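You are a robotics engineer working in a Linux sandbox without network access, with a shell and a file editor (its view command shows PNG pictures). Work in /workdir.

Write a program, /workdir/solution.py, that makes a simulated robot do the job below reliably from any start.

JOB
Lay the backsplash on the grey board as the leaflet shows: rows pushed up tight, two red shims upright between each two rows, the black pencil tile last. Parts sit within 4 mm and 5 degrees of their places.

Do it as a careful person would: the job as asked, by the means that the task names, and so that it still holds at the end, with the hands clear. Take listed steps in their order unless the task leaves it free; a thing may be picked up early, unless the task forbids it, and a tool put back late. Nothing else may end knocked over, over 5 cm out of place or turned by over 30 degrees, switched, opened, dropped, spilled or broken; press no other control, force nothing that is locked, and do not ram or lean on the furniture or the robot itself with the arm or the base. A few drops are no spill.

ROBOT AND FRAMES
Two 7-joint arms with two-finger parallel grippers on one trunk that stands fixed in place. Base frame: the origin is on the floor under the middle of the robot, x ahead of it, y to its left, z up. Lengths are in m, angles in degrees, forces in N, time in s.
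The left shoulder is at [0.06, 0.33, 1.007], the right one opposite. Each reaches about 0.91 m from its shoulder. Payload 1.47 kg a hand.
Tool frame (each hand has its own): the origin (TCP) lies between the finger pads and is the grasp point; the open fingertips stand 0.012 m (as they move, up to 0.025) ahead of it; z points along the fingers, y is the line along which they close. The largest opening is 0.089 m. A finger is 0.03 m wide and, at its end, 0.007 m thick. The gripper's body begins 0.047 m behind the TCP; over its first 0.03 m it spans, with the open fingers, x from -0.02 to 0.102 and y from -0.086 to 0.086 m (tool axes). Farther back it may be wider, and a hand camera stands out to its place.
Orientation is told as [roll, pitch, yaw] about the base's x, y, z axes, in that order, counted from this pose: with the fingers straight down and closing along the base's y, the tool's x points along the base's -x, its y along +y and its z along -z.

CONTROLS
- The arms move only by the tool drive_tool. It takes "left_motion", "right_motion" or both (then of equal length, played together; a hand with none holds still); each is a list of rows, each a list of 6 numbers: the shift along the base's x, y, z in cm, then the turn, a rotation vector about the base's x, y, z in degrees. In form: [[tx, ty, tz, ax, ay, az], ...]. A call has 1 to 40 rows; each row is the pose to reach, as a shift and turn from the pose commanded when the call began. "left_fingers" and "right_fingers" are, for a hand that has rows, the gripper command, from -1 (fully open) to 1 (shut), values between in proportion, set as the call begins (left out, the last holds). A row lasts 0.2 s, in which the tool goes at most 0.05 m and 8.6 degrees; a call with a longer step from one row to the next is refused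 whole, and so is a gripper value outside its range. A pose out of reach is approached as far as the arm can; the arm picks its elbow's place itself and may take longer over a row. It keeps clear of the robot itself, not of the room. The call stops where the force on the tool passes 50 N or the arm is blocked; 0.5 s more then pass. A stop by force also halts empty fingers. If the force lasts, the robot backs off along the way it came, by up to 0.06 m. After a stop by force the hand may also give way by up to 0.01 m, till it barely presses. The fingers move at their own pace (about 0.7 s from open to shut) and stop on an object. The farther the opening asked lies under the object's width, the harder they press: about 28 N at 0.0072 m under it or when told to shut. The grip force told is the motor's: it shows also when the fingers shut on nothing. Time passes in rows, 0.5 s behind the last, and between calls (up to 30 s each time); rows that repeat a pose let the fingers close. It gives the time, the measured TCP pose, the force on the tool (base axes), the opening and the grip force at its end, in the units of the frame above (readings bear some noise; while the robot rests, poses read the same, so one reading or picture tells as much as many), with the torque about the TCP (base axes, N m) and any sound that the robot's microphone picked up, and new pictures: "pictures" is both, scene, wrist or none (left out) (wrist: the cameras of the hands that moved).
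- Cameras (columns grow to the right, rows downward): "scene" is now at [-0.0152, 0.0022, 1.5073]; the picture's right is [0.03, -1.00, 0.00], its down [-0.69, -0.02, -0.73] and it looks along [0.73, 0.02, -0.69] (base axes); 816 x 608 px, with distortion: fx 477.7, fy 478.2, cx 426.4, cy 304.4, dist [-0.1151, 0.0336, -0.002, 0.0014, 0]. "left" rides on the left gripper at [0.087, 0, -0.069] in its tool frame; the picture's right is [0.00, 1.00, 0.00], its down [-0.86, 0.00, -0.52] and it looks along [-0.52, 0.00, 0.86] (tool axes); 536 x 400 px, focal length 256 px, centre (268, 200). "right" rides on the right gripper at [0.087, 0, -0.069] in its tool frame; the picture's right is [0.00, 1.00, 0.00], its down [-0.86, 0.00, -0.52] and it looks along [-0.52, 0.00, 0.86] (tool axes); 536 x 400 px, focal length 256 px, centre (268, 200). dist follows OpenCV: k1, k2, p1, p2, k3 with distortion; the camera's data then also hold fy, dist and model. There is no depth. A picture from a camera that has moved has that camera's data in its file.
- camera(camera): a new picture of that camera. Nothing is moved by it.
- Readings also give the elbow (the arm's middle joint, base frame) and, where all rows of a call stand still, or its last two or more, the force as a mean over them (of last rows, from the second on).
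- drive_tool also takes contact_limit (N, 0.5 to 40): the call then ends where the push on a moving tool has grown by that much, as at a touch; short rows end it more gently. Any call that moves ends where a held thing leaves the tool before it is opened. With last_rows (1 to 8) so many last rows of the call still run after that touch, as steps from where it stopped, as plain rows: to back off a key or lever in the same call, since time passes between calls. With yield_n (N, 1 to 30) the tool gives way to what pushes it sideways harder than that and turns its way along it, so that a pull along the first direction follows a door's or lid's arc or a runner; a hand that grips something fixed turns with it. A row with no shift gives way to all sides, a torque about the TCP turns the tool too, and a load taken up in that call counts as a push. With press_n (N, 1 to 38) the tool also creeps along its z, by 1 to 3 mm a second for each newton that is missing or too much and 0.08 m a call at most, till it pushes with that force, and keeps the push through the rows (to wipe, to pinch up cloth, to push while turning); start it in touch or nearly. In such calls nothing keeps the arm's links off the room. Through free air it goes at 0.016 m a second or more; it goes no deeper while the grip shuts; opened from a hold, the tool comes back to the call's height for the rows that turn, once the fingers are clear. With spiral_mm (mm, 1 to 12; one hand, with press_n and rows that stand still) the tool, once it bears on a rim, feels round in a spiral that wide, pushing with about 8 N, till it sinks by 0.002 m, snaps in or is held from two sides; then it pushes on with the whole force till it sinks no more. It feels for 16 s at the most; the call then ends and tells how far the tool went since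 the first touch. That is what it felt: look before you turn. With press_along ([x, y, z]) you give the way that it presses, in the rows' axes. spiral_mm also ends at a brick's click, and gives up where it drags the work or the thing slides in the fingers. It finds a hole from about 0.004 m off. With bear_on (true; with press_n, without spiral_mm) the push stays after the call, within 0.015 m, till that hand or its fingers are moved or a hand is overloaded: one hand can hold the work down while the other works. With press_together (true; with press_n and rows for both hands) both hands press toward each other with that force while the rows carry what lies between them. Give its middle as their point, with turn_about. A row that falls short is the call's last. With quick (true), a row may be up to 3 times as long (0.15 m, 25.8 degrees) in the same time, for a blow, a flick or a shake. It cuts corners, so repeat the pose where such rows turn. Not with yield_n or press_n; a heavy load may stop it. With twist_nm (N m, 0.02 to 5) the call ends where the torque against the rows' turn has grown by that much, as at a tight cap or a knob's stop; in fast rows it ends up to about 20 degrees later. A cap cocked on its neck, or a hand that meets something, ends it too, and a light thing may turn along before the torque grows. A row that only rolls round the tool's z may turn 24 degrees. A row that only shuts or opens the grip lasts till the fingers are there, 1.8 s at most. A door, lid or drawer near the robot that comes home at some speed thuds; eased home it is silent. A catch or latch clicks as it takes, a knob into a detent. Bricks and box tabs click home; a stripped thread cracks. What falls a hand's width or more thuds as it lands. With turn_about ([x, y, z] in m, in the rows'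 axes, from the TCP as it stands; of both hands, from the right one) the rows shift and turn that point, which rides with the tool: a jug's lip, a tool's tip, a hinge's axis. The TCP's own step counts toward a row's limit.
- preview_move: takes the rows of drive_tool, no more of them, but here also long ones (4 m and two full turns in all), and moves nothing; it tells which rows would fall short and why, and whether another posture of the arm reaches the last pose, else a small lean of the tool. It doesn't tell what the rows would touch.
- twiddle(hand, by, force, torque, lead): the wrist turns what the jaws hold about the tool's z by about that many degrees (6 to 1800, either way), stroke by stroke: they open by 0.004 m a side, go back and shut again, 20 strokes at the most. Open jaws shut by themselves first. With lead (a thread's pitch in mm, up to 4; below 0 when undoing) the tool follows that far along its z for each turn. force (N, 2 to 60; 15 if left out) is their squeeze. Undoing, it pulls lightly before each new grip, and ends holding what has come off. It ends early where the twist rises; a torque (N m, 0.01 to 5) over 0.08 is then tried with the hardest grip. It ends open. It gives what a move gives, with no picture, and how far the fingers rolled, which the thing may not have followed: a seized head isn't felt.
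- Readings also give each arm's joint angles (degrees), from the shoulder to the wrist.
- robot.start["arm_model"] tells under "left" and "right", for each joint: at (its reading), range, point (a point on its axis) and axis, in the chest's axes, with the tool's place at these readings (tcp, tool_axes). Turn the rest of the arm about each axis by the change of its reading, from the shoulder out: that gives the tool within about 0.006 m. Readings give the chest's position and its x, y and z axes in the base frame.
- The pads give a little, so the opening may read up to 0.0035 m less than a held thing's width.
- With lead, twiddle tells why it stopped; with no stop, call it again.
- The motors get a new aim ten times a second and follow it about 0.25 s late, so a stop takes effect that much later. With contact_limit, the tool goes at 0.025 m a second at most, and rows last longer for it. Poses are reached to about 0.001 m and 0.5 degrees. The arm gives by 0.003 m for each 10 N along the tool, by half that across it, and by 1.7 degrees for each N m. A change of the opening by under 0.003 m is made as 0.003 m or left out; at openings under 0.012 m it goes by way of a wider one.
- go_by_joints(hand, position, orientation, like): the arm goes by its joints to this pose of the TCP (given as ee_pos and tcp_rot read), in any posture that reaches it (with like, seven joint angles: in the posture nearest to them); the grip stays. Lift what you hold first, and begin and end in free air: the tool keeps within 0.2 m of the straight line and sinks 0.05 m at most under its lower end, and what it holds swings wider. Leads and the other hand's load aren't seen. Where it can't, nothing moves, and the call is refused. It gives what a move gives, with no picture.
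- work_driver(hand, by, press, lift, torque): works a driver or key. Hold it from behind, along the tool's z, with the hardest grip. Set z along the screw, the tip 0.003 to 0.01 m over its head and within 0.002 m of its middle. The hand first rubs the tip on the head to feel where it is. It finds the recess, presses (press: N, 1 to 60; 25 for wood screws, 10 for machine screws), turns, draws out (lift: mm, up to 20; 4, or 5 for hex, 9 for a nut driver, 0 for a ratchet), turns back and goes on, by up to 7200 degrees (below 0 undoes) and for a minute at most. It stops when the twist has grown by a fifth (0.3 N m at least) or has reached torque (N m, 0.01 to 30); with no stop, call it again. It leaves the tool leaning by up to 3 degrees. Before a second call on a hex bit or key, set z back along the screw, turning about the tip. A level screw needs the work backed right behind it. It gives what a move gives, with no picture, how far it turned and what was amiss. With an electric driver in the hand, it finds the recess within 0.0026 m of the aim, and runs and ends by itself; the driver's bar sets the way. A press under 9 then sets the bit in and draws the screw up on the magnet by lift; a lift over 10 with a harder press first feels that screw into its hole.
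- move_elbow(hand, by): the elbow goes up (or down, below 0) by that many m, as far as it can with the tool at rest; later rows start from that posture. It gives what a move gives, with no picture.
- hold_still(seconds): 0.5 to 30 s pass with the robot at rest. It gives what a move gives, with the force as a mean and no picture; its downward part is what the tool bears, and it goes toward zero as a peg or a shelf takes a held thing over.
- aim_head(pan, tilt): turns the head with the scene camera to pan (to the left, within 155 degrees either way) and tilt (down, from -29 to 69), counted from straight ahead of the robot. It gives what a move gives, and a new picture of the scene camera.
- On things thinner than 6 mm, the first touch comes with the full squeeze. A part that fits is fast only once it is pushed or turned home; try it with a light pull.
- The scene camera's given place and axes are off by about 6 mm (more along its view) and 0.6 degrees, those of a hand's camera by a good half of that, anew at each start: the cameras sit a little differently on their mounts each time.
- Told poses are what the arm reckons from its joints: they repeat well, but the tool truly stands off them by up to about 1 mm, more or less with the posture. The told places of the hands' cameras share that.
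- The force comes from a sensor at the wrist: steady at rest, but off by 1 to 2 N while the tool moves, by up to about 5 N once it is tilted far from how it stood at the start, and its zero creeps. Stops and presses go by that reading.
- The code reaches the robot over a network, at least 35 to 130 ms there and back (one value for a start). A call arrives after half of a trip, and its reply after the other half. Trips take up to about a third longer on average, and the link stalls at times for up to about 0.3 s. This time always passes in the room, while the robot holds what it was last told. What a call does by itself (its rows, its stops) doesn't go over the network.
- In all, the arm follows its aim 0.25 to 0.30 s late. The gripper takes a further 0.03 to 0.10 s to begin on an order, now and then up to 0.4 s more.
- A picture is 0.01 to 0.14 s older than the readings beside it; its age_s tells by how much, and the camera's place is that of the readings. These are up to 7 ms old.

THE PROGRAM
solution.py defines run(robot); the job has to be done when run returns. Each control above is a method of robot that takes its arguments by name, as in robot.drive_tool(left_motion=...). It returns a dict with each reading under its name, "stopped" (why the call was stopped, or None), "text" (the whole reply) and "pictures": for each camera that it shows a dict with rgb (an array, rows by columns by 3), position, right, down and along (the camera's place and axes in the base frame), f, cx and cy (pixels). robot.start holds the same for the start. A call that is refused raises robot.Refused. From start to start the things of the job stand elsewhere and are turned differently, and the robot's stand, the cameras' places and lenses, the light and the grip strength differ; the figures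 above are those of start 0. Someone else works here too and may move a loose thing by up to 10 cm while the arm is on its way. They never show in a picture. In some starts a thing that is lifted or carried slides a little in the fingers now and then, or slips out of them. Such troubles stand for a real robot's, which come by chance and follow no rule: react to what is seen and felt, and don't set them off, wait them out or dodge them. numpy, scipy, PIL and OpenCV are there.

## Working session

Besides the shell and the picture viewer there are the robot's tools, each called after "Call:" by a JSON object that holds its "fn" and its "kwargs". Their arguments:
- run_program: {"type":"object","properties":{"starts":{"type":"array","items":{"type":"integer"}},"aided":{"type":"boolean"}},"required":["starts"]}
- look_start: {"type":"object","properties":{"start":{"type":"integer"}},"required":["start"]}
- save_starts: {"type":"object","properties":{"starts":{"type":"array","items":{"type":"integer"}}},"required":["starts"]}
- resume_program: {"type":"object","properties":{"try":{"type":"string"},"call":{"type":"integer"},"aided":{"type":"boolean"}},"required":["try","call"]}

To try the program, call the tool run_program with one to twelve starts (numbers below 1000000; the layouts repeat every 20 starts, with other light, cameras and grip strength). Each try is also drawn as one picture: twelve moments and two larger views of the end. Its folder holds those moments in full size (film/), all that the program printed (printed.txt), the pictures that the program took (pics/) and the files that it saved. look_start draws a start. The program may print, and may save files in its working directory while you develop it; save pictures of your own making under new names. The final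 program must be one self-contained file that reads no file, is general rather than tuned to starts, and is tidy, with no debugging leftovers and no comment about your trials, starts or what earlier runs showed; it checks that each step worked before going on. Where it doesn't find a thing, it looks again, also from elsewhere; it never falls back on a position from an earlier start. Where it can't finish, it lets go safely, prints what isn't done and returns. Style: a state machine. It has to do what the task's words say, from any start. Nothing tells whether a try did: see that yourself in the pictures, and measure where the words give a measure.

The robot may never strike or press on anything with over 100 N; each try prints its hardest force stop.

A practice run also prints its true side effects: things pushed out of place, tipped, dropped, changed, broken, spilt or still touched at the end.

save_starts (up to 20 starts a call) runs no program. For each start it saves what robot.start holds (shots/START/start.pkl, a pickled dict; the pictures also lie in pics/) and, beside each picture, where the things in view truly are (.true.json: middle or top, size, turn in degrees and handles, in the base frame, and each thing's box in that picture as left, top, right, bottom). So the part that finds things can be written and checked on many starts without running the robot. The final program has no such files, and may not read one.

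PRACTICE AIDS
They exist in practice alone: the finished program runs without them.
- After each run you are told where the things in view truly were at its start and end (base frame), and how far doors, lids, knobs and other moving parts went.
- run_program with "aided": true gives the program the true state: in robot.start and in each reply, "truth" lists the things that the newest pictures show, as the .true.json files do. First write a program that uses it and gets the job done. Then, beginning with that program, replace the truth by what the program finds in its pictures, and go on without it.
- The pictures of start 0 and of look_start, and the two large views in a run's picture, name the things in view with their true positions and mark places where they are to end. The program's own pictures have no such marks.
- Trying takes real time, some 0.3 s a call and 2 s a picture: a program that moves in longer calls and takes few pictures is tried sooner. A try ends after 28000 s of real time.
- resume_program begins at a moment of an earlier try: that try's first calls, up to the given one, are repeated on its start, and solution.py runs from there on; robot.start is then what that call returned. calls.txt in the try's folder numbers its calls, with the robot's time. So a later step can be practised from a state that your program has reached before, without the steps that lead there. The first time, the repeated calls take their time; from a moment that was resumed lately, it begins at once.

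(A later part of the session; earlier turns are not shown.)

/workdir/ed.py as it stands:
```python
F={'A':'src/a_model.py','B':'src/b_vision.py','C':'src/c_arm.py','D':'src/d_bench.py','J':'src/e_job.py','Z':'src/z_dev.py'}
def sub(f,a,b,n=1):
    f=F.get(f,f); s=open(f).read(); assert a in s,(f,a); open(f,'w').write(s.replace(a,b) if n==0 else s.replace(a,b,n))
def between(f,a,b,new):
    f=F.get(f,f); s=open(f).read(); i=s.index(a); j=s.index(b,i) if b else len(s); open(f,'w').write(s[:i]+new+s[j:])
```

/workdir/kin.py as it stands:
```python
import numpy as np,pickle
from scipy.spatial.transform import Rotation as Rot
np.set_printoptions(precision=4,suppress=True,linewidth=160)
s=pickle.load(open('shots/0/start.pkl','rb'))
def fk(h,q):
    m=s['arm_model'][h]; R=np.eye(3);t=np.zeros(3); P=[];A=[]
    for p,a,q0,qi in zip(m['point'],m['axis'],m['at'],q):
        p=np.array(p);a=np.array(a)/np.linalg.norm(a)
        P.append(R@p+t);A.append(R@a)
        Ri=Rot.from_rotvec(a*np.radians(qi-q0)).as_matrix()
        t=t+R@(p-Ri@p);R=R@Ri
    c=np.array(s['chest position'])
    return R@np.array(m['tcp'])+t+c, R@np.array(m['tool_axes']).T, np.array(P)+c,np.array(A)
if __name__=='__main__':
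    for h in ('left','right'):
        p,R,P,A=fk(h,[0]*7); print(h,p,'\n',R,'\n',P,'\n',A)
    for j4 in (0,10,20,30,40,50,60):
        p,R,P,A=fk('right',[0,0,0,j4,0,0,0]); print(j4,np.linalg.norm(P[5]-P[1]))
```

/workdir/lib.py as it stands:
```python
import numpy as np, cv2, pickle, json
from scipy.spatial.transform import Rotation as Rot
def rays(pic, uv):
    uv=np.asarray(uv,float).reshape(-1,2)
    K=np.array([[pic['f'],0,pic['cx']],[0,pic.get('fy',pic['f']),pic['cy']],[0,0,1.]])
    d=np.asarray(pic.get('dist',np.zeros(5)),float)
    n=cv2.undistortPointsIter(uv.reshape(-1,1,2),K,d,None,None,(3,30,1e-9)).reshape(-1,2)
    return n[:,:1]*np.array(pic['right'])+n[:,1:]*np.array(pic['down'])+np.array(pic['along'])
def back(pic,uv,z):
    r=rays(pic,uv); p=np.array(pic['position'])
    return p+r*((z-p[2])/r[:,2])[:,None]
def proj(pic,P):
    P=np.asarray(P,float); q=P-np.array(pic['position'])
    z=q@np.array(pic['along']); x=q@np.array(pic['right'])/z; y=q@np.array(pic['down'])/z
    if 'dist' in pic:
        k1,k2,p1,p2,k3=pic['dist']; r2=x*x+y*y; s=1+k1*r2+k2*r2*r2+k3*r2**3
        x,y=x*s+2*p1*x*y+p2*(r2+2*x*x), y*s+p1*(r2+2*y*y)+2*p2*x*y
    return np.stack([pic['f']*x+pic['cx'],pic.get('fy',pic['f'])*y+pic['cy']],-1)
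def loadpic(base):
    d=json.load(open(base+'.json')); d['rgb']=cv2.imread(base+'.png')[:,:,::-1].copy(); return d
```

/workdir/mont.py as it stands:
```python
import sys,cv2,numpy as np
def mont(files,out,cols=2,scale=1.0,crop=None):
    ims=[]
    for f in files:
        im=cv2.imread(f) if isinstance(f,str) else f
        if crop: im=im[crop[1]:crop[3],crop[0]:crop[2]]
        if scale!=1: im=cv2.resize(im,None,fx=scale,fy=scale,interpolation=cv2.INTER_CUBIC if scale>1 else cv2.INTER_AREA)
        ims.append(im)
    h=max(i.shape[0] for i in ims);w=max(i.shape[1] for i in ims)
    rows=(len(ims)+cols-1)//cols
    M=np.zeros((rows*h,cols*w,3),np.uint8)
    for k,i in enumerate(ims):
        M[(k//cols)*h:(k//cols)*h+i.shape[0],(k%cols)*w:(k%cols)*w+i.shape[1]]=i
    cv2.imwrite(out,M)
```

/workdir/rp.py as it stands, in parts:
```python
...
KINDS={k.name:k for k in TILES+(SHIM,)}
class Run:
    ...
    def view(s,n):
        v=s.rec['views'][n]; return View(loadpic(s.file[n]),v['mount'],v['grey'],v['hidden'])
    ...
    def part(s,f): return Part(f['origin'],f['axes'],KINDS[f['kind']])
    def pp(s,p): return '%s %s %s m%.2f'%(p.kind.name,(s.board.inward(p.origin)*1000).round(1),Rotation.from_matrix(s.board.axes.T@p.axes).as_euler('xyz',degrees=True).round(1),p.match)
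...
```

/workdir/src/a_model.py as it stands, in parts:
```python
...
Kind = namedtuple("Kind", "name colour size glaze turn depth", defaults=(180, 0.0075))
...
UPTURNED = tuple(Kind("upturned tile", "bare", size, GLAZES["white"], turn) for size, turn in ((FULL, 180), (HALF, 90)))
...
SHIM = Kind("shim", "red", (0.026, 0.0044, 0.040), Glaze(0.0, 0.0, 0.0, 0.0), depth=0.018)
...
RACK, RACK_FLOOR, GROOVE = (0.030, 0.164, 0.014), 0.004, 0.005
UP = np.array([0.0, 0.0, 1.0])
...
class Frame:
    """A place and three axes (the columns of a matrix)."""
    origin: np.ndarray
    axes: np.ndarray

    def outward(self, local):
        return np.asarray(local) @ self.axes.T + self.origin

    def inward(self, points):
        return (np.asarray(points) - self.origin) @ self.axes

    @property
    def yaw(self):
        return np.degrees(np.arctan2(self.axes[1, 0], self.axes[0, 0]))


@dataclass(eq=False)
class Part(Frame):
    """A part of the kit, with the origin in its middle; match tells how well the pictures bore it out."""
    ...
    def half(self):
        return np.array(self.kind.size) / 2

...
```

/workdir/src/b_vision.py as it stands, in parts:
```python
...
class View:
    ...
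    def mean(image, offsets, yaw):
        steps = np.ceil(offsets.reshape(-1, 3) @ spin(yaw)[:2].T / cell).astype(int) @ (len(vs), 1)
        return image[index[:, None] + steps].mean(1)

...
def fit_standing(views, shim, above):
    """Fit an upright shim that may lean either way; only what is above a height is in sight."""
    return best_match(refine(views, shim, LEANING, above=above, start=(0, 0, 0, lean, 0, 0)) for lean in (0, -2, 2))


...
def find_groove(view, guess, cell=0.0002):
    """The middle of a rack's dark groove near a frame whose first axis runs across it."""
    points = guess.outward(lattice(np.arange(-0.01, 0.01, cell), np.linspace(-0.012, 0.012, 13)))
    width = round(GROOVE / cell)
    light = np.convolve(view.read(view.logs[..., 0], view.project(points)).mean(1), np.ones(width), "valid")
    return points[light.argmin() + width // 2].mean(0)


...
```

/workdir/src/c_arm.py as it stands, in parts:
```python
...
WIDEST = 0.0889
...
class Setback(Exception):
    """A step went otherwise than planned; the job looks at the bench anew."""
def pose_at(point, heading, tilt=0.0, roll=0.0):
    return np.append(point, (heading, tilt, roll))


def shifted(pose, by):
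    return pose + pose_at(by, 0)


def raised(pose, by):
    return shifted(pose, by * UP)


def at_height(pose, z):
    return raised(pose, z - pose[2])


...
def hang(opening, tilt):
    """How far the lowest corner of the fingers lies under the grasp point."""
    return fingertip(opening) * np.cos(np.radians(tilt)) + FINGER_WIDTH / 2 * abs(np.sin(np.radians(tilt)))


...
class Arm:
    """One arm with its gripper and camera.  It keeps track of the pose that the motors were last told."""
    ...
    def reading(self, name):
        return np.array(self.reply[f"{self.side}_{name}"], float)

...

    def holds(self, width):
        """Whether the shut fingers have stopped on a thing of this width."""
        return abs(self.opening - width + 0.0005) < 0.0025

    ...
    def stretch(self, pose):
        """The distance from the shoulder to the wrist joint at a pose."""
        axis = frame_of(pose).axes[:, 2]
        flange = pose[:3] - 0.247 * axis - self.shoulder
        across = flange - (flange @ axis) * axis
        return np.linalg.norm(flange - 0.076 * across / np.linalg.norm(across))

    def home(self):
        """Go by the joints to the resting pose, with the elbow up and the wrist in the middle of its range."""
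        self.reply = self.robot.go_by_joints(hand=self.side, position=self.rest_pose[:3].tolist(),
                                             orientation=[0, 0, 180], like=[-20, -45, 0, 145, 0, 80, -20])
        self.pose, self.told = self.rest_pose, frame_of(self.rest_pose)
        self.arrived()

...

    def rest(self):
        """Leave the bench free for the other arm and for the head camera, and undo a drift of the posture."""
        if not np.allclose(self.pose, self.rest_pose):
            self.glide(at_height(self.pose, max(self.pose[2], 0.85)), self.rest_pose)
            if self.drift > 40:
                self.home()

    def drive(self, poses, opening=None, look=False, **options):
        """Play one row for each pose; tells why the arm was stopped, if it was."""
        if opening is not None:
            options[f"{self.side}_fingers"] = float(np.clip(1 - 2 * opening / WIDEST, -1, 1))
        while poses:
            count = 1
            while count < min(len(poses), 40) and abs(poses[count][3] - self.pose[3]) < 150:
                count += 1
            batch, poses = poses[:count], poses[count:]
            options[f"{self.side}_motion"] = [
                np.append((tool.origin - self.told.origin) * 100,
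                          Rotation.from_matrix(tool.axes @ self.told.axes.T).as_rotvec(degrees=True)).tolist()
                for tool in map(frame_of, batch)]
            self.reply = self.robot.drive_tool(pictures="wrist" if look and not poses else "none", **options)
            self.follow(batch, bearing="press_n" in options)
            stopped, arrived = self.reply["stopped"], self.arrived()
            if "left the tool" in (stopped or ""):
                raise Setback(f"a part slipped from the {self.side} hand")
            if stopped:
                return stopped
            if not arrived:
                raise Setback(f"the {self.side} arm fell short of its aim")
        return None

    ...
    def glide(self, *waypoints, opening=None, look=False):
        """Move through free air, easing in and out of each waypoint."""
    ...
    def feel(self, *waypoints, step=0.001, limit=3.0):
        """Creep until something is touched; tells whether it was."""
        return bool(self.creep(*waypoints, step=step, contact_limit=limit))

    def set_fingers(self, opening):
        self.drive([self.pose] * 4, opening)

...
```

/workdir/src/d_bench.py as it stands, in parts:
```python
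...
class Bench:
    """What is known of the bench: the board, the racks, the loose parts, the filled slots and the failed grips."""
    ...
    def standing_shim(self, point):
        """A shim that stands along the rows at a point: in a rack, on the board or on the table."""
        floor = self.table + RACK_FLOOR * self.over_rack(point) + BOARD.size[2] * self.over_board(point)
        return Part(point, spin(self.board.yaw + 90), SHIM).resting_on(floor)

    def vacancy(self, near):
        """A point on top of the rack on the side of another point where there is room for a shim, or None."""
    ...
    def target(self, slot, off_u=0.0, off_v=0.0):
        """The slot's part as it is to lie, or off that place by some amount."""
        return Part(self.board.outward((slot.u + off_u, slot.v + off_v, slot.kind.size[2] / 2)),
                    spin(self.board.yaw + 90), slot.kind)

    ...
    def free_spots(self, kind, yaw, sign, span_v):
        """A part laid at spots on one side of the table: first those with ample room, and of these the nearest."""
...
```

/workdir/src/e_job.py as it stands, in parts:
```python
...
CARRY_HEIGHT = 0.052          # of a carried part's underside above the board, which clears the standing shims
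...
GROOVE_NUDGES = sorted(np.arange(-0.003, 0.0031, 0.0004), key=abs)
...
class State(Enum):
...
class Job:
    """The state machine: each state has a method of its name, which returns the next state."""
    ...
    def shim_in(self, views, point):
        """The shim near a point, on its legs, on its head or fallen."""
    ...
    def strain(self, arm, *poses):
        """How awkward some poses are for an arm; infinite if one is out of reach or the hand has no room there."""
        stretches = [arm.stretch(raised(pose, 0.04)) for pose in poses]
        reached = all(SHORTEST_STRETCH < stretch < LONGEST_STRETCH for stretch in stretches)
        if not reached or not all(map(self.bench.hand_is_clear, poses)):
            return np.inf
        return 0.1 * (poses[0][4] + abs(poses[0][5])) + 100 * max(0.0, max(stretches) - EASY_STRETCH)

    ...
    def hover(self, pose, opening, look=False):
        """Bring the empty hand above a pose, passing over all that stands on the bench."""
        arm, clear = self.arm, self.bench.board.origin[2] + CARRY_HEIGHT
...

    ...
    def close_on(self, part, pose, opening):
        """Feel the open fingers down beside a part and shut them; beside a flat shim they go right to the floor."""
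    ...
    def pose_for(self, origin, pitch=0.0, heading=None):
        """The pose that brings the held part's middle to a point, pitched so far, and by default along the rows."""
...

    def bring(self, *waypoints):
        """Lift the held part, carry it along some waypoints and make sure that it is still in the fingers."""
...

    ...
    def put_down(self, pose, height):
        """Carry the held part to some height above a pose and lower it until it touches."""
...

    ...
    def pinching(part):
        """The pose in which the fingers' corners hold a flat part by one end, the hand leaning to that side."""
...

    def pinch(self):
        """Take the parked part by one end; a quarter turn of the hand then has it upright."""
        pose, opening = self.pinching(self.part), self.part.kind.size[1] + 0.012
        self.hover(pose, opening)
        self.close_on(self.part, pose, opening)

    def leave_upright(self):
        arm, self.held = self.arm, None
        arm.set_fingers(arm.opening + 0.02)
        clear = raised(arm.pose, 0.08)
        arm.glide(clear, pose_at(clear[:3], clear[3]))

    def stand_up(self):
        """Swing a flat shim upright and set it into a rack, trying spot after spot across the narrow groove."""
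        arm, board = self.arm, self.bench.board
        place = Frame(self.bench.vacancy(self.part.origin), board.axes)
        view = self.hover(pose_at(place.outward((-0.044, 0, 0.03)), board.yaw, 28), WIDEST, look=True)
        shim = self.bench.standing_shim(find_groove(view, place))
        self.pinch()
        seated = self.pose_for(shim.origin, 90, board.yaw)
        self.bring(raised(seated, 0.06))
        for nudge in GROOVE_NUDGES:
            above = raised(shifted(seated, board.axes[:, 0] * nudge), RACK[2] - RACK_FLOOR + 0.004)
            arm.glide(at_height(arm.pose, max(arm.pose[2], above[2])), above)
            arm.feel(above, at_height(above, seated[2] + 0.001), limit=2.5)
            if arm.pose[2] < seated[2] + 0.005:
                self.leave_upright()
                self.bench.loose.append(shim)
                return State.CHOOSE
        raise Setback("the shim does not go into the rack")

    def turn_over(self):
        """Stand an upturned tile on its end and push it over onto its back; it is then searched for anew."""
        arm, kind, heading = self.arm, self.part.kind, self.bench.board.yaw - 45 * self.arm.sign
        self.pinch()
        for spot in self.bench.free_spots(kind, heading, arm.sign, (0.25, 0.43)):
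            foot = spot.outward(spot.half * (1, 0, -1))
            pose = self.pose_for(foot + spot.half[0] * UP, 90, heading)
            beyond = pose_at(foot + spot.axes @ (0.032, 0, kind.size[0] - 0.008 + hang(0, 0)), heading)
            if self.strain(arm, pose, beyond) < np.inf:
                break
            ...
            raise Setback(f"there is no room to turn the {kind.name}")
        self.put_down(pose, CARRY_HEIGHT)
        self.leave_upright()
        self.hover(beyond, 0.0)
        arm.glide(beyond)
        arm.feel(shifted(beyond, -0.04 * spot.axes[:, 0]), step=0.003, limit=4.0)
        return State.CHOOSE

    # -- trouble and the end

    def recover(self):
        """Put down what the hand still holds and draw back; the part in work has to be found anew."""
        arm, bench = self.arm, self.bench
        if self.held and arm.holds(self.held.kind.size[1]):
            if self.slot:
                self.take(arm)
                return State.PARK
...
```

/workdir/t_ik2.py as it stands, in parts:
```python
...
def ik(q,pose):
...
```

```bash
cd /workdir && cat > t_chk3.py <<'E'
from rp import *
import rp
from multiprocessing import Pool
OPT={'1mm':(0.008,0.001,0,8,0,1),'.5mm':(0.008,0.0005,0,8,0,1)}
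def one(d):
    R=Run(d); b=Bench(R.board); out=[]; pairs=[]
    for f in R.fits:
        if f['state']=='check' and f['kind']=='shim' and f['views'][0] not in pairs: pairs.append(f['views'][0])
    for n in pairs:
        if n not in R.file: continue
        T=[t for t in R.rec['views'][n]['truth'] if 'shim' in t['name']]; v=R.view(n)
        for s in b.slots:
            if s.kind is SHIM and any(f['views'][0]==n and f['kind']=='shim' and np.linalg.norm(f['origin']-b.target(s).origin)<0.015 for f in R.fits):
                t=[t for t in T if np.linalg.norm(np.array(t['centre'])-b.target(s).origin)<0.012]
                if not t: continue
                for k,free in OPT.items():
                    fit_standing.__globals__['LEANING']=free
                    r=fit_standing([v],b.target(s),b.board.origin[2]+0.013)
                    out.append((k,d,n,s.row,s.v,t[0]['tilt'],np.degrees(np.arcsin(r.axes[:,2]@b.board.axes[:,0])),r.match,*((b.board.inward(r.origin)-b.board.inward(t[0]['centre']))[:2]*1000),(b.board.inward(t[0]['centre'])[0]-s.u)*1000))
    return out
with Pool(4) as p: res=sum(p.map(one,sorted(sum([glob.glob(f'runs/{int(r):03d}_*') for r in sys.argv[1:]],[]))),[])
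for k in OPT:
    o=np.array([r[3:] for r in res if r[0]==k]); m=o[:,2]<2
    print(k,m.sum(),'lean mean %.1f sd %.1f max %.1f'%(o[m,3].mean(),o[m,3].std(),abs(o[m,3]).max()),'du %.2f sd %.2f dv %.2f sd %.2f'%(o[m,5].mean(),o[m,5].std(),o[m,6].mean(),o[m,6].std()),'match min %.2f'%o[m,4].min())
    print('  leaning',o[~m][:,[0,2,3,4,7]].round(1).tolist())
E
python3 t_chk3.py 20
cat > t_ex.py <<'E'
"""replay shim_in on the recorded examinations"""
from rp import *
from multiprocessing import Pool
def one(d):
    R=Run(d); out=[]
    for e in R.rec.get('examined',[]):
        if 'shim' not in e['kinds'] or len(e['views'])<2 or any(n not in R.file for n in e['views']): continue
        j=Job.__new__(Job); j.bench=b=Bench(R.board)
        b.loose=[Part(o,a,(KINDS.get(k) or UPTURNED[0])._replace(size=s)) for o,a,k,s in e['known']]
        b.racks={k:Part(o,a,Kind('f',None,RACK,None)) for k,(o,a) in e.get('racks',{}).items()}
        vs=[R.view(n) for n in e['views']]; p=j.shim_in(vs,e['point'])
        T=[t for t in R.rec['views'][e['views'][0]]['truth'] if 'shim' in t['name'] and p and np.linalg.norm(np.array(t['centre'])-p.origin)<0.015]
        out.append('%s #%d %s %s | was %s | %s'%(d[5:],e['views'][0],p and R.pp(p),p and p.kind.size[:2],e['out'] and (e['out'][3][:2],round(float(Part(e['out'][0],e['out'][1],SHIM).yaw))),[((R.board.inward(t['centre'])*1000).round(1).tolist(),t['yaw'],t['tilt']) for t in T]))
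    return out
with Pool(4) as p: print('\n'.join(sum(p.map(one,sorted(sum([glob.glob(f'runs/{int(r):03d}_*') for r in sys.argv[1:]],[]))),[])))
E
python3 t_ex.py 20 17 | cut -c1-220
```

```text
1mm 45 lean mean 1.3 sd 0.7 max 2.8 du 0.61 sd 0.55 dv 1.27 sd 0.46 match min 0.68
  leaning [[1.0, 180.0, 3.3, 0.5, 0.9], [1.0, 180.0, 3.8, 0.6, 0.9], [1.0, 180.0, 2.3, 0.9, 0.9], [1.0, 180.0, 3.4, 0.5, 0.9], [1.0, 180.0, 2.2, 0.6, 0.9], [1.0, 180.0, 3.3, 0.5, 0.9], [1.0, 180.0, 3.7, 0.5, 0.9], [1.0, 180.0, 2.9, 0.5, 0.9]]
.5mm 45 lean mean 1.1 sd 0.7 max 2.6 du 0.65 sd 0.55 dv 1.27 sd 0.47 match min 0.68
  leaning [[1.0, 180.0, 3.2, 0.5, 0.9], [1.0, 180.0, 3.7, 0.6, 0.9], [1.0, 180.0, 2.1, 0.9, 0.9], [1.0, 180.0, 3.3, 0.5, 0.9], [1.0, 180.0, 2.0, 0.6, 0.9], [1.0, 180.0, 3.2, 0.5, 0.9], [1.0, 180.0, 3.6, 0.5, 0.9], [1.0, 180.0, 2.9, 0.5, 0.9]]
017_start1 #145 shim [197.9 177.1   9. ] [ 0.3  0.  89.5] m1.00 (0.026, 0.0044) | was ((0.026, 0.0044), 89) | []
017_start1 #179 shim [ 260.4 -217.5    0.2] [-0.2 30.1 -2.1] m0.92 (0.04, 0.026) | was ((0.04, 0.026), -2) | [([260.7, -216.2, -0.1], -92.0, 62)]
017_start1 #209 shim [ 194.5 -176.6   -8.3] [ -6.   -2.9 -95.7] m0.83 (0.04, 0.026) | was ((0.026, 0.04), 174) | [([194.7, -176.3, -9.1], 175.0, 90)]
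017_start1 #218 shim [ 194.4 -176.1   -8.3] [  4.2  -7.6 -96.3] m0.86 (0.04, 0.026) | was ((0.04, 0.026), -95) | [([194.7, -176.3, -9.1], 175.0, 90)]
017_start1 #325 shim [ 180.2 -182.    -0.7] [ 1.5 25.7 86.3] m0.92 (0.04, 0.026) | was ((0.04, 0.026), 86) | [([179.7, -180.3, -1.1], 177.0, 65)]
017_start1 #360 shim [ 195.4 -177.5   -8.5] [  -5.3   -1.2 -103.1] m0.87 (0.04, 0.026) | was ((0.04, 0.026), -103) | [([195.7, -176.3, -9.1], -13.0, 90)]
017_start1 #368 shim [ 195.6 -177.4   -8.6] [  -4.4   -0.5 -103.1] m0.86 (0.04, 0.026) | was ((0.04, 0.026), -103) | [([195.7, -176.3, -9.1], -13.0, 90)]
017_start1 #377 shim [ 195.6 -177.4   -8.6] [  -6.    -2.1 -103.2] m0.86 (0.04, 0.026) | was ((0.026, 0.04), -14) | [([195.7, -176.3, -9.1], -13.0, 90)]
017_start1 #386 shim [ 195.5 -177.4   -8.5] [  -4.    -2.1 -103.3] m0.85 (0.04, 0.026) | was ((0.04, 0.026), -103) | [([195.7, -176.3, -9.1], -13.0, 90)]
017_start1 #438 shim [274.3 268.7   9. ] [ 0.2  0.  89.3] m1.00 (0.026, 0.0044) | was ((0.026, 0.0044), 89) | [([272.8, 268.9, 8.9], -91.0, 0)]
017_start1 #527 shim [192.2 278.4   3. ] [  -5.2    0.1 -178.3] m0.93 (0.0044, 0.04) | was ((0.0044, 0.04), -178) | [([190.8, 278.7, 1.9], 49.0, 90)]
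017_start1 #542 shim [118.6 223.5  -8.9] [-3.3  1.9 86.5] m0.92 (0.04, 0.026) | was ((0.04, 0.026), 86) | [([117.9, 223.6, -9.1], -4.0, 90)]
017_start1 #553 shim [ 32.3 189.5  -8.9] [-2.   2.3 89.2] m0.92 (0.04, 0.026) | was ((0.04, 0.026), 89) | [([31.0, 190.4, -9.1], -2.0, 90)]
017_start1 #566 shim [131.7 280.4  -8.9] [-1.3  2.6 90.1] m0.92 (0.04, 0.026) | was ((0.04, 0.026), 89) | [([130.8, 280.6, -9.1], -1.0, 90)]
017_start1 #595 shim [ 30.6 193.5  -8.9] [-2.2  2.4 91. ] m0.92 (0.04, 0.026) | was ((0.04, 0.026), 90) | [([30.0, 194.4, -9.1], 0.0, 90)]
017_start1 #628 shim [ 30.4 192.7  -8.7] [-1.   2.2 90.7] m0.92 (0.04, 0.026) | was ((0.04, 0.026), 90) | [([29.0, 193.4, -9.1], 0.0, 90)]
017_start1 #640 shim [135.2 218.4  -8.9] [ -2.9   2.2 138.8] m0.92 (0.04, 0.026) | was ((0.04, 0.026), 139) | [([133.9, 218.6, -9.1], -131.0, 90)]
017_start1 #673 shim [ 30.5 181.8  -8.7] [-0.5  4.7 91.4] m0.91 (0.04, 0.026) | was ((0.04, 0.026), 90) | [([30.0, 182.4, -9.1], 180.0, 90)]
017_start1 #706 shim [ 30.8 177.2  -7.4] [ 1.8 14.3 93.5] m0.78 (0.04, 0.026) | was ((0.04, 0.026), 90) | [([29.0, 176.4, -9.1], -179.0, 90)]
017_start1 #753 shim [ 189.8 -171.2    0.1] [  1.1  33.9 -89.5] m0.93 (0.04, 0.026) | was ((0.04, 0.026), -90) | [([189.6, -170.3, -0.1], 0.0, 59)]
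017_start1 #785 shim [191.4 192.7  -9. ] [-3.4  2.1 89.7] m0.92 (0.04, 0.026) | was ((0.04, 0.026), 90) | [([190.0, 193.7, -9.1], 180.0, 90)]
017_start1 #819 shim [190.6 171.4   0.1] [-0.4 32.1 89.6] m0.92 (0.04, 0.026) | was ((0.04, 0.026), 89) | [([189.0, 171.7, -0.1], 180.0, 60)]
017_start1 #853 shim [191.7 175.3  -8.4] [ 1.5  0.3 90.2] m0.86 (0.04, 0.026) | was ((0.04, 0.026), 90) | [([190.0, 176.7, -9.1], 180.0, 90)]
017_start1 #875 shim [180.6 217.2  -9.1] [ 0.8  2.9 81.8] m0.92 (0.04, 0.026) | was ((0.04, 0.026), 82) | [([178.9, 217.7, -9.1], -8.0, 90)]
017_start1 #908 shim [192.  192.5  -8.9] [-2.8  3.1 89.9] m0.92 (0.04, 0.026) | was ((0.04, 0.026), 90) | [([190.0, 193.7, -9.1], 0.0, 90)]
017_start1 #942 shim [191.8 195.7  -8.6] [-0.3 -0.4 90.1] m0.91 (0.04, 0.026) | was ((0.04, 0.026), 90) | [([190.0, 196.7, -9.1], 0.0, 90)]
017_start1 #975 shim [192.1 180.8  -8.5] [-3.7  2.8 83.9] m0.92 (0.04, 0.026) | was ((0.04, 0.026), 84) | [([191.0, 181.7, -9.1], -6.0, 90)]
017_start1 #987 shim [143.6 248.9  -8.1] [-3.8 -1.5 60.8] m0.90 (0.04, 0.026) | was ((0.04, 0.026), 61) | [([141.9, 249.6, -9.1], -29.0, 90)]
017_start1 #1022 shim [192.8 191.8  -8.9] [-2.9  2.1 89.8] m0.92 (0.04, 0.026) | was ((0.04, 0.026), 90) | [([191.0, 192.7, -9.1], 0.0, 90)]
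017_start3 #143 shim [ 118.1 -176.8   -8.4] [ 1.   2.1 65.2] m0.87 (0.04, 0.026) | was ((0.04, 0.026), 66) | [([117.6, -177.7, -8.5], -25.0, 90)]
017_start3 #174 shim [ 193.1 -186.6   -5.3] [ -6.4  -8.8 -97.1] m0.87 (0.04, 0.026) | was ((0.04, 0.026), -96) | [([192.5, -187.0, -8.5], 174.0, 90)]
017_start3 #216 shim [ 191.3 -171.1    0.6] [  1.2  33.1 -89.4] m0.93 (0.04, 0.026) | was ((0.04, 0.026), -89) | [([190.6, -172.0, 0.5], 180.0, 60)]
017_start3 #269 shim [296.  250.9   6. ] [0. 0. 0.] m0.94 (0.0044, 0.04) | was ((0.0044, 0.04), 179) | []
017_start3 #277 shim [295.8 251.3   6. ] [0. 0. 0.] m0.95 (0.0044, 0.04) | was ((0.0044, 0.04), -178) | []
017_start3 #291 shim [295.8 231.    6. ] [0. 0. 0.] m0.95 (0.0044, 0.04) | was ((0.0044, 0.04), 179) | []
017_start3 #302 shim [296.2 230.8   6. ] [0. 0. 0.] m0.95 (0.0044, 0.04) | was ((0.0044, 0.04), 1) | []
017_start3 #316 shim [ 48.5 219.5  -9.7] [ -3.   -0.4 -84.3] m0.92 (0.04, 0.026) | was ((0.04, 0.026), -84) | []
017_start3 #347 shim [ 30.7 195.8  -9.5] [ 1.5  0.6 86.4] m0.92 (0.04, 0.026) | was ((0.04, 0.026), 87) | []
017_start3 #380 shim [ 31.  180.1  -9. ] [ 0.3  0.2 89.4] m0.92 (0.04, 0.026) | was ((0.04, 0.026), 90) | []
017_start3 #488 shim [ 28.1 181.4  -9.2] [ 2.4  2.  87.6] m0.92 (0.04, 0.026) | was ((0.04, 0.026), 88) | []
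017_start3 #517 shim [ 69.7 186.5  -9.2] [ 2.7  1.9 86. ] m0.92 (0.04, 0.026) | was ((0.04, 0.026), 86) | []
017_start3 #559 shim [ 70.3 192.7  -9.3] [-2.5 -2.4 90.5] m0.92 (0.04, 0.026) | was ((0.04, 0.026), 90) | []
017_start3 #602 shim [ 69.2 190.2  -9.8] [ 0.7  1.7 95.3] m0.92 (0.04, 0.026) | was ((0.04, 0.026), 96) | []
017_start3 #640 None None | was None | []
017_start3 #644 shim [ 175.6 -174.2   -9.1] [  1.3  -3.  154.7] m0.79 (0.04, 0.026) | was ((0.04, 0.026), 155) | []
017_start3 #653 shim [ 183.7 -180.5   -6.9] [ -0.5  10.5 158.1] m0.60 (0.04, 0.026) | was ((0.04, 0.026), 157) | [([191.6, -177.0, -3.5], 166.0, 90)]
017_start3 #662 shim [ 184.2 -180.9   -6.4] [  9.9   7.7 158. ] m0.59 (0.04, 0.026) | was ((0.026, 0.04), 67) | [([191.6, -177.0, -3.5], 166.0, 90)]
017_start3 #673 shim [ 183.6 -180.9   -7.6] [  9.5  10.1 158.2] m0.59 (0.04, 0.026) | was ((0.04, 0.026), 157) | [([190.6, -177.0, -3.5], 166.0, 90)]
017_start3 #682 shim [ 183.6 -180.9   -7.3] [  9.6   7.9 158. ] m0.58 (0.04, 0.026) | was ((0.026, 0.04), -113) | [([190.6, -177.0, -3.5], 166.0, 90)]
017_start3 #691 shim [ 185.9 -181.3   -6.4] [  9.9   9.5 158.1] m0.58 (0.04, 0.026) | was ((0.026, 0.04), -113) | [([192.6, -178.0, -3.5], 166.0, 90)]
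017_start3 #702 shim [ 186.7 -181.6   -7.5] [  9.6   9.1 158. ] m0.60 (0.04, 0.026) | was ((0.026, 0.04), -113) | [([193.6, -178.0, -3.5], 166.0, 90)]
017_start3 #711 shim [ 188.  -181.9   -7.7] [  9.6   9.9 157.9] m0.56 (0.04, 0.026) | was ((0.04, 0.026), 157) | [([195.6, -178.0, -3.5], 165.0, 90)]
017_start3 #719 shim [ 188.2 -181.8   -6.4] [ 10.8   8.9 157.9] m0.59 (0.04, 0.026) | was ((0.026, 0.04), -114) | [([195.6, -178.0, -3.5], 165.0, 90)]
017_start3 #730 shim [ 188.7 -182.4   -7.3] [  9.7   8.2 157.6] m0.58 (0.04, 0.026) | was ((0.026, 0.04), -114) | [([196.6, -179.0, -3.5], 165.0, 90)]
017_start3 #739 shim [ 188.7 -182.4   -7.5] [ 10.    7.4 157.5] m0.58 (0.04, 0.026) | was ((0.026, 0.04), -114) | [([196.6, -179.0, -3.5], 165.0, 90)]
017_start3 #748 shim [ 189.3 -182.5   -6.2] [  9.3   6.5 157.4] m0.59 (0.04, 0.026) | was ((0.026, 0.04), -113) | [([196.6, -179.0, -3.5], 165.0, 90)]
017_start3 #759 shim [ 189.2 -182.2   -7.7] [ 10.2   8.8 158. ] m0.58 (0.04, 0.026) | was ((0.026, 0.04), -113) | [([196.6, -179.0, -3.5], 165.0, 90)]
017_start3 #768 shim [ 189.4 -182.5   -7.7] [  9.4   7.5 157.3] m0.58 (0.04, 0.026) | was ((0.026, 0.04), -114) | [([196.6, -179.0, -3.5], 165.0, 90)]
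017_start3 #777 shim [ 189.6 -182.4   -6.3] [ 10.1   7.9 157.3] m0.57 (0.04, 0.026) | was ((0.026, 0.04), -114) | [([196.6, -179.0, -3.5], 165.0, 90)]
017_start5 #228 shim [129.8 -86.4   2.8] [  -6.1   -2.9 -158.8] m0.91 (0.04, 0.026) | was ((0.026, 0.04), -69) | [([130.0, -87.8, 2.1], 112.0, 90)]
017_start5 #246 shim [143.2 -94.2   2.4] [  -5.    -3.3 -157.8] m0.92 (0.04, 0.026) | was ((0.04, 0.026), -157) | [([143.0, -95.9, 2.1], 112.0, 90)]
017_start5 #281 shim [  28.4 -159.1    4.9] [-4.4 43.7 86.5] m0.80 (0.0044, 0.026) | was ((0.0044, 0.026), 87) | [([28.6, -160.2, 4.1], -179.0, 43)]
017_start5 #288 shim [  28.4 -159.     5.3] [-2.9 42.6 88.9] m0.81 (0.0044, 0.026) | was ((0.0044, 0.026), 89) | [([28.6, -160.2, 4.1], -179.0, 43)]
017_start5 #297 shim [  28.5 -159.2    5.3] [  3.2 -43.4 -92. ] m0.78 (0.0044, 0.026) | was ((0.0044, 0.026), -92) | [([28.6, -160.2, 4.1], -179.0, 43)]
017_start5 #306 shim [  28.5 -159.2    5.5] [-1.8 43.  89.5] m0.77 (0.0044, 0.026) | was ((0.0044, 0.026), 90) | [([28.6, -160.2, 4.1], -179.0, 43)]
017_start5 #316 shim [  28.4 -159.1    5.2] [  4.6 -44.1 -93.9] m0.81 (0.0044, 0.026) | was ((0.0044, 0.026), -94) | [([28.6, -160.2, 4.1], -179.0, 43)]
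017_start5 #325 shim [  28.3 -159.3    5.2] [-4.3 43.2 86.4] m0.75 (0.0044, 0.026) | was ((0.0044, 0.026), 87) | [([28.6, -160.2, 4.1], -179.0, 43)]
017_start5 #334 shim [  28.7 -159.3    5. ] [  3.4 -43.8 -92.4] m0.74 (0.0044, 0.026) | was ((0.0044, 0.026), -92) | [([28.6, -160.2, 4.1], -179.0, 43)]
017_start5 #343 shim [  28.7 -159.2    4.9] [  3.3 -42.6 -92.4] m0.80 (0.0044, 0.026) | was ((0.0044, 0.026), -92) | [([28.6, -160.2, 4.1], -179.0, 43)]
017_start5 #353 shim [  28.5 -159.1    5.2] [-5.5 43.4 84.7] m0.77 (0.0044, 0.026) | was ((0.0044, 0.026), 85) | [([28.6, -160.2, 4.1], -179.0, 43)]
017_start5 #362 shim [  28.5 -159.2    5. ] [-4.  43.  86.9] m0.77 (0.0044, 0.026) | was ((0.0044, 0.026), 87) | [([28.6, -160.2, 4.1], -179.0, 43)]
017_start5 #371 shim [  28.4 -159.3    5.6] [-4.2 43.3 86.4] m0.81 (0.0044, 0.026) | was ((0.0044, 0.026), 87) | [([28.6, -160.2, 4.1], -179.0, 43)]
017_start5 #380 shim [  28.5 -159.4    5.1] [-6.5 43.9 83.4] m0.81 (0.0044, 0.026) | was ((0.0044, 0.026), 84) | [([28.6, -160.2, 4.1], -179.0, 43)]
017_start5 #390 shim [  28.4 -159.1    5.2] [-4.2 43.7 86.3] m0.79 (0.0044, 0.026) | was ((0.0044, 0.026), 87) | [([28.6, -160.2, 4.1], -179.0, 43)]
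017_start5 #399 shim [  28.3 -159.2    5.2] [-5.4 43.5 84.8] m0.78 (0.0044, 0.026) | was ((0.0044, 0.026), 85) | [([28.6, -160.2, 4.1], -179.0, 43)]
017_start5 #408 shim [  28.5 -159.1    5.1] [  3.7 -43.4 -92.7] m0.80 (0.0044, 0.026) | was ((0.0044, 0.026), -92) | [([28.6, -160.2, 4.1], -179.0, 43)]
017_start5 #417 shim [  28.4 -159.2    4.9] [-3.  43.2 87.8] m0.79 (0.0044, 0.026) | was ((0.0044, 0.026), 88) | [([28.6, -160.2, 4.1], -179.0, 43)]
017_start5 #427 shim [  28.5 -159.3    5. ] [  3.5 -44.2 -92.8] m0.78 (0.0044, 0.026) | was ((0.0044, 0.026), -92) | [([28.6, -160.2, 4.1], -179.0, 43)]
017_start5 #436 shim [  28.4 -159.5    4.8] [-5.7 44.8 85. ] m0.79 (0.0044, 0.026) | was ((0.0044, 0.026), 85) | [([28.6, -160.2, 4.1], -179.0, 43)]
017_start5 #445 shim [  28.3 -159.     5.4] [  1.3 -43.4 -89.2] m0.81 (0.0044, 0.026) | was ((0.0044, 0.026), -89) | [([28.6, -160.2, 4.1], -179.0, 43)]
017_start5 #454 shim [  28.4 -159.2    5. ] [-2.6 43.5 88.4] m0.83 (0.0044, 0.026) | was ((0.0044, 0.026), 89) | [([28.6, -160.2, 4.1], -179.0, 43)]
017_start5 #464 shim [  28.6 -159.     5.4] [  1.9 -42.8 -90.2] m0.77 (0.0044, 0.026) | was ((0.0044, 0.026), -90) | [([28.6, -160.2, 4.1], -179.0, 43)]
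017_start5 #473 shim [  28.4 -159.2    5.3] [-5.4 43.8 85.1] m0.79 (0.0044, 0.026) | was ((0.0044, 0.026), 85) | [([28.6, -160.2, 4.1], -179.0, 43)]
017_start5 #482 shim [  28.5 -159.1    5.2] [-4.2 44.2 86.1] m0.77 (0.0044, 0.026) | was ((0.0044, 0.026), 86) | [([28.6, -160.2, 4.1], -179.0, 43)]
017_start5 #492 shim [  28.4 -159.1    5.2] [-3.5 43.3 87.7] m0.76 (0.0044, 0.026) | was ((0.0044, 0.026), 88) | [([28.6, -160.2, 4.1], -179.0, 43)]
017_start5 #501 shim [  28.3 -159.3    5.3] [  5.7 -44.3 -95.7] m0.76 (0.0044, 0.026) | was ((0.0044, 0.026), -95) | [([28.6, -160.2, 4.1], -179.0, 43)]
017_start5 #510 shim [  28.3 -159.3    5.3] [-6.2 44.  83.6] m0.78 (0.0044, 0.026) | was ((0.0044, 0.026), 84) | [([28.6, -160.2, 4.1], -179.0, 43)]
017_start5 #519 shim [  28.7 -159.1    5.5] [-0.8 42.7 91.6] m0.77 (0.0044, 0.026) | was ((0.0044, 0.026), 92) | [([28.6, -160.2, 4.1], -179.0, 43)]
020_start1 #141 shim [ 58.3 110.5  17.7] [-19.8   0.6 -89.5] m0.85 (0.026, 0.0044) | was ((0.026, 0.0044), -90) | []
020_start1 #162 shim [  81.8 -125.1   28.3] [-1.4 -0.4 88.7] m0.82 (0.026, 0.0044) | was ((0.026, 0.0044), 89) | [([81.6, -123.5, 29.9], -90.0, 0)]
020_start1 #196 shim [ 124.6 -283.    -9.8] [-4.4  0.5 90.4] m0.91 (0.04, 0.026) | was ((0.04, 0.026), 90) | [([124.9, -281.4, -9.1], 180.0, 90)]
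020_start3 #145 shim [ 148.6 -177.6   -8.2] [  -3.6   -2.8 -115.8] m0.89 (0.04, 0.026) | was ((0.04, 0.026), -115) | [([148.7, -178.7, -8.6], -26.0, 90)]
020_start3 #214 shim [209.1 318.4  -9.7] [  0.7  -0.4 105.3] m0.92 (0.04, 0.026) | was ((0.04, 0.026), 105) | []
020_start3 #323 shim [ 177.5 -178.9   -8.9] [  2.3  -1.5 110. ] m0.90 (0.04, 0.026) | was ((0.04, 0.026), 110) | [([176.7, -179.8, -8.6], -160.0, 90)]
020_start3 #385 shim [161.  180.7   1.1] [-5.4  2.5  0.3] m0.85 (0.04, 0.026) | was ((0.04, 0.026), 0) | [([160.8, 179.2, 1.4], -90.0, 90)]
020_start3 #506 shim [140.9 100.8  12.3] [-0.3  0.5 37.8] m0.91 (0.04, 0.026) | was ((0.04, 0.026), 38) | [([140.6, 99.3, 12.4], -52.0, 90)]
020_start3 #549 shim [158.2 -76.3  12.6] [  1.7  14.1 179.8] m0.83 (0.0044, 0.04) | was ((0.0044, 0.04), 180) | []
020_start3 #563 shim [ 126.2 -219.4   -9.2] [ -3.7   1.3 -89. ] m0.92 (0.04, 0.026) | was ((0.04, 0.026), -89) | []
020_start3 #590 shim [ 293.9 -226.9   13. ] [ 0.8  0.  89.4] m0.95 (0.026, 0.0044) | was ((0.026, 0.0044), 90) | []
020_start4 #271 shim [ 119.4 -188.6    7.6] [ 0.8 -1.3 84.4] m0.93 (0.04, 0.026) | was ((0.04, 0.026), 85) | [([119.8, -188.1, 7.1], -6.0, 90)]
020_start4 #324 shim [ 90.6 117.1  13.5] [  -4.4   -2.9 -179.9] m0.92 (0.04, 0.026) | was ((0.04, 0.026), -180) | []
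020_start5 #197 shim [ 158.1 -334.1    2.4] [  -1.2    0.4 -175.2] m0.85 (0.0044, 0.04) | was ((0.0044, 0.04), -175) | [([157.3, -336.1, 2.1], 94.0, 90)]
020_start5 #211 shim [ 125.1 -249.3   -9.1] [ -3.4   0.5 -89.1] m0.89 (0.04, 0.026) | was ((0.04, 0.026), -89) | [([124.9, -250.9, -8.9], -179.0, 90)]
020_start5 #258 shim [ 294. -227.   13.] [-0.1 -0.  89.8] m0.87 (0.026, 0.0044) | was ((0.026, 0.0044), 90) | [([294.0, -227.9, 13.1], 90.0, 1)]
020_start5 #290 shim [ 84.9 201.1   9. ] [-0.  -0.9  0.2] m0.85 (0.0044, 0.026) | was ((0.026, 0.0044), 91) | [([85.7, 199.4, 9.1], 91.0, 180)]
020_start5 #379 shim [ 189.4 -265.4    7.4] [ 0.4 -0.9  5.4] m0.81 (0.0044, 0.026) | was ((0.0044, 0.026), 6) | [([188.8, -267.2, 9.1], -86.0, 180)]
020_start5 #393 shim [ 136.2 -234.9   -9.2] [  -2.2   -3.  -176.8] m0.93 (0.04, 0.026) | was ((0.04, 0.026), -176) | [([136.0, -235.9, -8.9], -87.0, 90)]
020_start5 #447 shim [130.6 254.2  -9.4] [ 0.3 -0.8 86.8] m0.92 (0.04, 0.026) | was ((0.04, 0.026), 87) | [([131.0, 253.1, -8.9], -3.0, 90)]
020_start5 #461 shim [125.1 287.4  -9.3] [  3.3  -2.1 116.5] m0.93 (0.04, 0.026) | was ((0.04, 0.026), 117) | [([125.2, 286.2, -8.9], 26.0, 90)]
020_start5 #571 shim [172.1 120.5  29.4] [  1.2   4.3 -87.6] m0.80 (0.026, 0.0044) | was ((0.026, 0.0044), -87) | []
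020_start5 #624 shim [ 267.  -274.7    4.2] [   2.7   -1.5 -176. ] m0.81 (0.0044, 0.04) | was ((0.0044, 0.04), -176) | []
020_start5 #638 shim [ 179.4 -236.9  -10. ] [ -1.6   3.6 -86.8] m0.89 (0.04, 0.026) | was ((0.04, 0.026), -87) | []
```

```bash
cd /workdir && python3 - <<'E'
from ed import *
between('C','    def rest(self):','    def drive(','''    def rest(self):
        """Leave the bench free for the other arm and for the head camera, and undo an awkward posture."""
        if not np.allclose(self.pose, self.rest_pose):
            clear = at_height(self.pose, max(self.pose[2], 0.89 if self.bent_back else 0.85))
            self.glide(*([clear] if self.bent_back else [clear, self.rest_pose]))
            if self.bent_back or self.drift > 40:
                self.home()

''')
sub('C','''    def holds(self, width):''','''    @property
    def bent_back(self):
        """Whether the wrist has passed through the straight, from where only a move by the joints brings it back."""
        return self.reading("joint angles")[5] < 0

    def holds(self, width):''')
between('J','    def pinch(self):','    # -- trouble and the end','''    def pinch(self):
        """Take the parked part by one end; a quarter turn of the hand then has it upright."""
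        pose, opening = self.pinching(self.part), self.part.kind.size[1] + 0.012
        self.hover(pose, opening)
        self.close_on(self.part, pose, opening)

    def leave_upright(self):
        arm, self.held = self.arm, None
        arm.set_fingers(arm.opening + 0.02)
        arm.glide(raised(arm.pose, 0.1))
        arm.rest()

    def stand_up(self):
        """Swing a flat shim upright and feel it into a rack's narrow groove; it is then searched for anew."""
        arm, board = self.arm, self.bench.board
        place = Frame(self.bench.vacancy(self.part.origin), board.axes)
        arm.rest()
        view = self.hover(pose_at(place.outward((-0.044, 0, 0.03)), board.yaw, 28), WIDEST, look=True)
        shim = self.bench.standing_shim(find_groove(view, place))
        self.pinch()
        seated = self.pose_for(shim.origin, 90, board.yaw)
        self.bring(raised(seated, 0.06))
        for nudge in GROOVE_NUDGES:
            above = raised(shifted(seated, board.axes[:, 0] * nudge), RACK[2] - RACK_FLOOR + 0.004)
            arm.glide(at_height(arm.pose, max(arm.pose[2], above[2])), above)
            arm.feel(above, at_height(above, seated[2] + 0.001), limit=2.5)
            if arm.pose[2] < seated[2] + 0.005:
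                self.leave_upright()
                return State.CHOOSE
        raise Setback("the shim does not go into the rack")

    def turn_over(self):
        """Stand an upturned tile on its end and push it over onto its back; it is then searched for anew."""
        arm, kind = self.arm, self.part.kind
        arm.rest()
        self.pinch()
        for spot in self.bench.free_spots(kind, self.bench.board.yaw, arm.sign, (0.22, 0.5)):
            foot = spot.outward(spot.half * (1, 0, -1))
            heading = np.degrees(np.arctan2(*(foot - arm.shoulder)[1::-1]))
            pose = self.pose_for(foot + spot.half[0] * UP, 90, heading)
            beyond = pose_at(foot + spot.axes @ (0.032, 0, kind.size[0] - 0.008 + hang(0, 0)), heading)
            if self.strain(arm, pose, beyond) < np.inf:
                break
        else:
            raise Setback(f"there is no room to turn the {kind.name}")
        self.put_down(pose, CARRY_HEIGHT)
        self.leave_upright()
        self.hover(beyond, 0.0)
        arm.glide(beyond)
        arm.feel(shifted(beyond, -0.04 * spot.axes[:, 0]), step=0.003, limit=4.0)
        return State.CHOOSE

''')
E
cat > /tmp/t.py <<'E'
import sys; sys.path.insert(0,'/workdir')
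from t_ik2 import *
class Rb: start=None
a=Arm(Rb,'left')
for d in (0.38,0.40,0.42,0.44,0.46,0.48):
  for z in (0.79,0.84,0.94):
    p=pose_at((0.06+d,0.33,z),0,65)
    q,e,P=ik(np.array([-4,65,47,124,31,-83,-39.]),p)
    print(d,z,q.round(),round(e,4),P[3].round(2),'stretch %.3f'%a.stretch(raised(p,0.04)))
E
python3 /tmp/t.py
```

```text
0.38 0.79 [-42.  63.  34. 165.  -6. -91. -38.] 0.1548 [0.29 0.49 1.1 ] stretch 0.188
0.38 0.84 [-40.  45.  38. 172.   1. -91. -28.] 0.0301 [0.26 0.46 1.19] stretch 0.154
0.38 0.94 [-95.  38. 108. 177.  30. -67. -42.] 0.0479 [0.1  0.5  1.25] stretch 0.124
0.4 0.79 [-36.  58.  32. 162.  -4. -91. -32.] 0.0834 [0.3  0.47 1.13] stretch 0.202
0.4 0.84 [-41.  44.  40. 169.   3. -89. -28.] 0.0 [0.26 0.46 1.19] stretch 0.171
0.4 0.94 [-101.   21.  109.  177.   18.  -60.  -25.] 0.0073 [0.09 0.43 1.29] stretch 0.144
0.42 0.79 [-34.  55.  31. 160.  -2. -91. -29.] 0.0131 [0.3  0.46 1.14] stretch 0.217
0.42 0.84 [-42.  43.  41. 166.   4. -85. -28.] 0.0 [0.25 0.46 1.19] stretch 0.188
0.42 0.94 [-101.   13.  105.  174.   12.  -58.  -16.] 0.0001 [0.1  0.39 1.3 ] stretch 0.164
0.44 0.79 [-35.  54.  32. 157.  -1. -88. -29.] 0.0 [0.29 0.46 1.14] stretch 0.232
0.44 0.84 [-42.  43.  42. 163.   5. -82. -29.] 0.0 [0.25 0.46 1.19] stretch 0.206
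0.44 0.94 [-94.   4.  95. 171.   3. -56.  -5.] 0.0001 [0.11 0.35 1.3 ] stretch 0.184
0.46 0.79 [-35.  54.  33. 154.  -0. -85. -30.] 0.0 [0.29 0.46 1.14] stretch 0.248
0.46 0.84 [-42.  43.  43. 160.   5. -78. -29.] 0.0 [0.25 0.46 1.19] stretch 0.224
0.46 0.94 [-75.  11.  79. 167.   9. -55. -14.] 0.0 [0.13 0.38 1.29] stretch 0.204
0.48 0.79 [-35.  54.  35. 151.   1. -81. -30.] 0.0 [0.29 0.46 1.14] stretch 0.265
0.48 0.84 [-42.  43.  44. 156.   6. -75. -30.] 0.0 [0.26 0.46 1.19] stretch 0.242
0.48 0.94 [-69.  16.  74. 163.  13. -54. -19.] 0.0 [0.14 0.4  1.29] stretch 0.224
```

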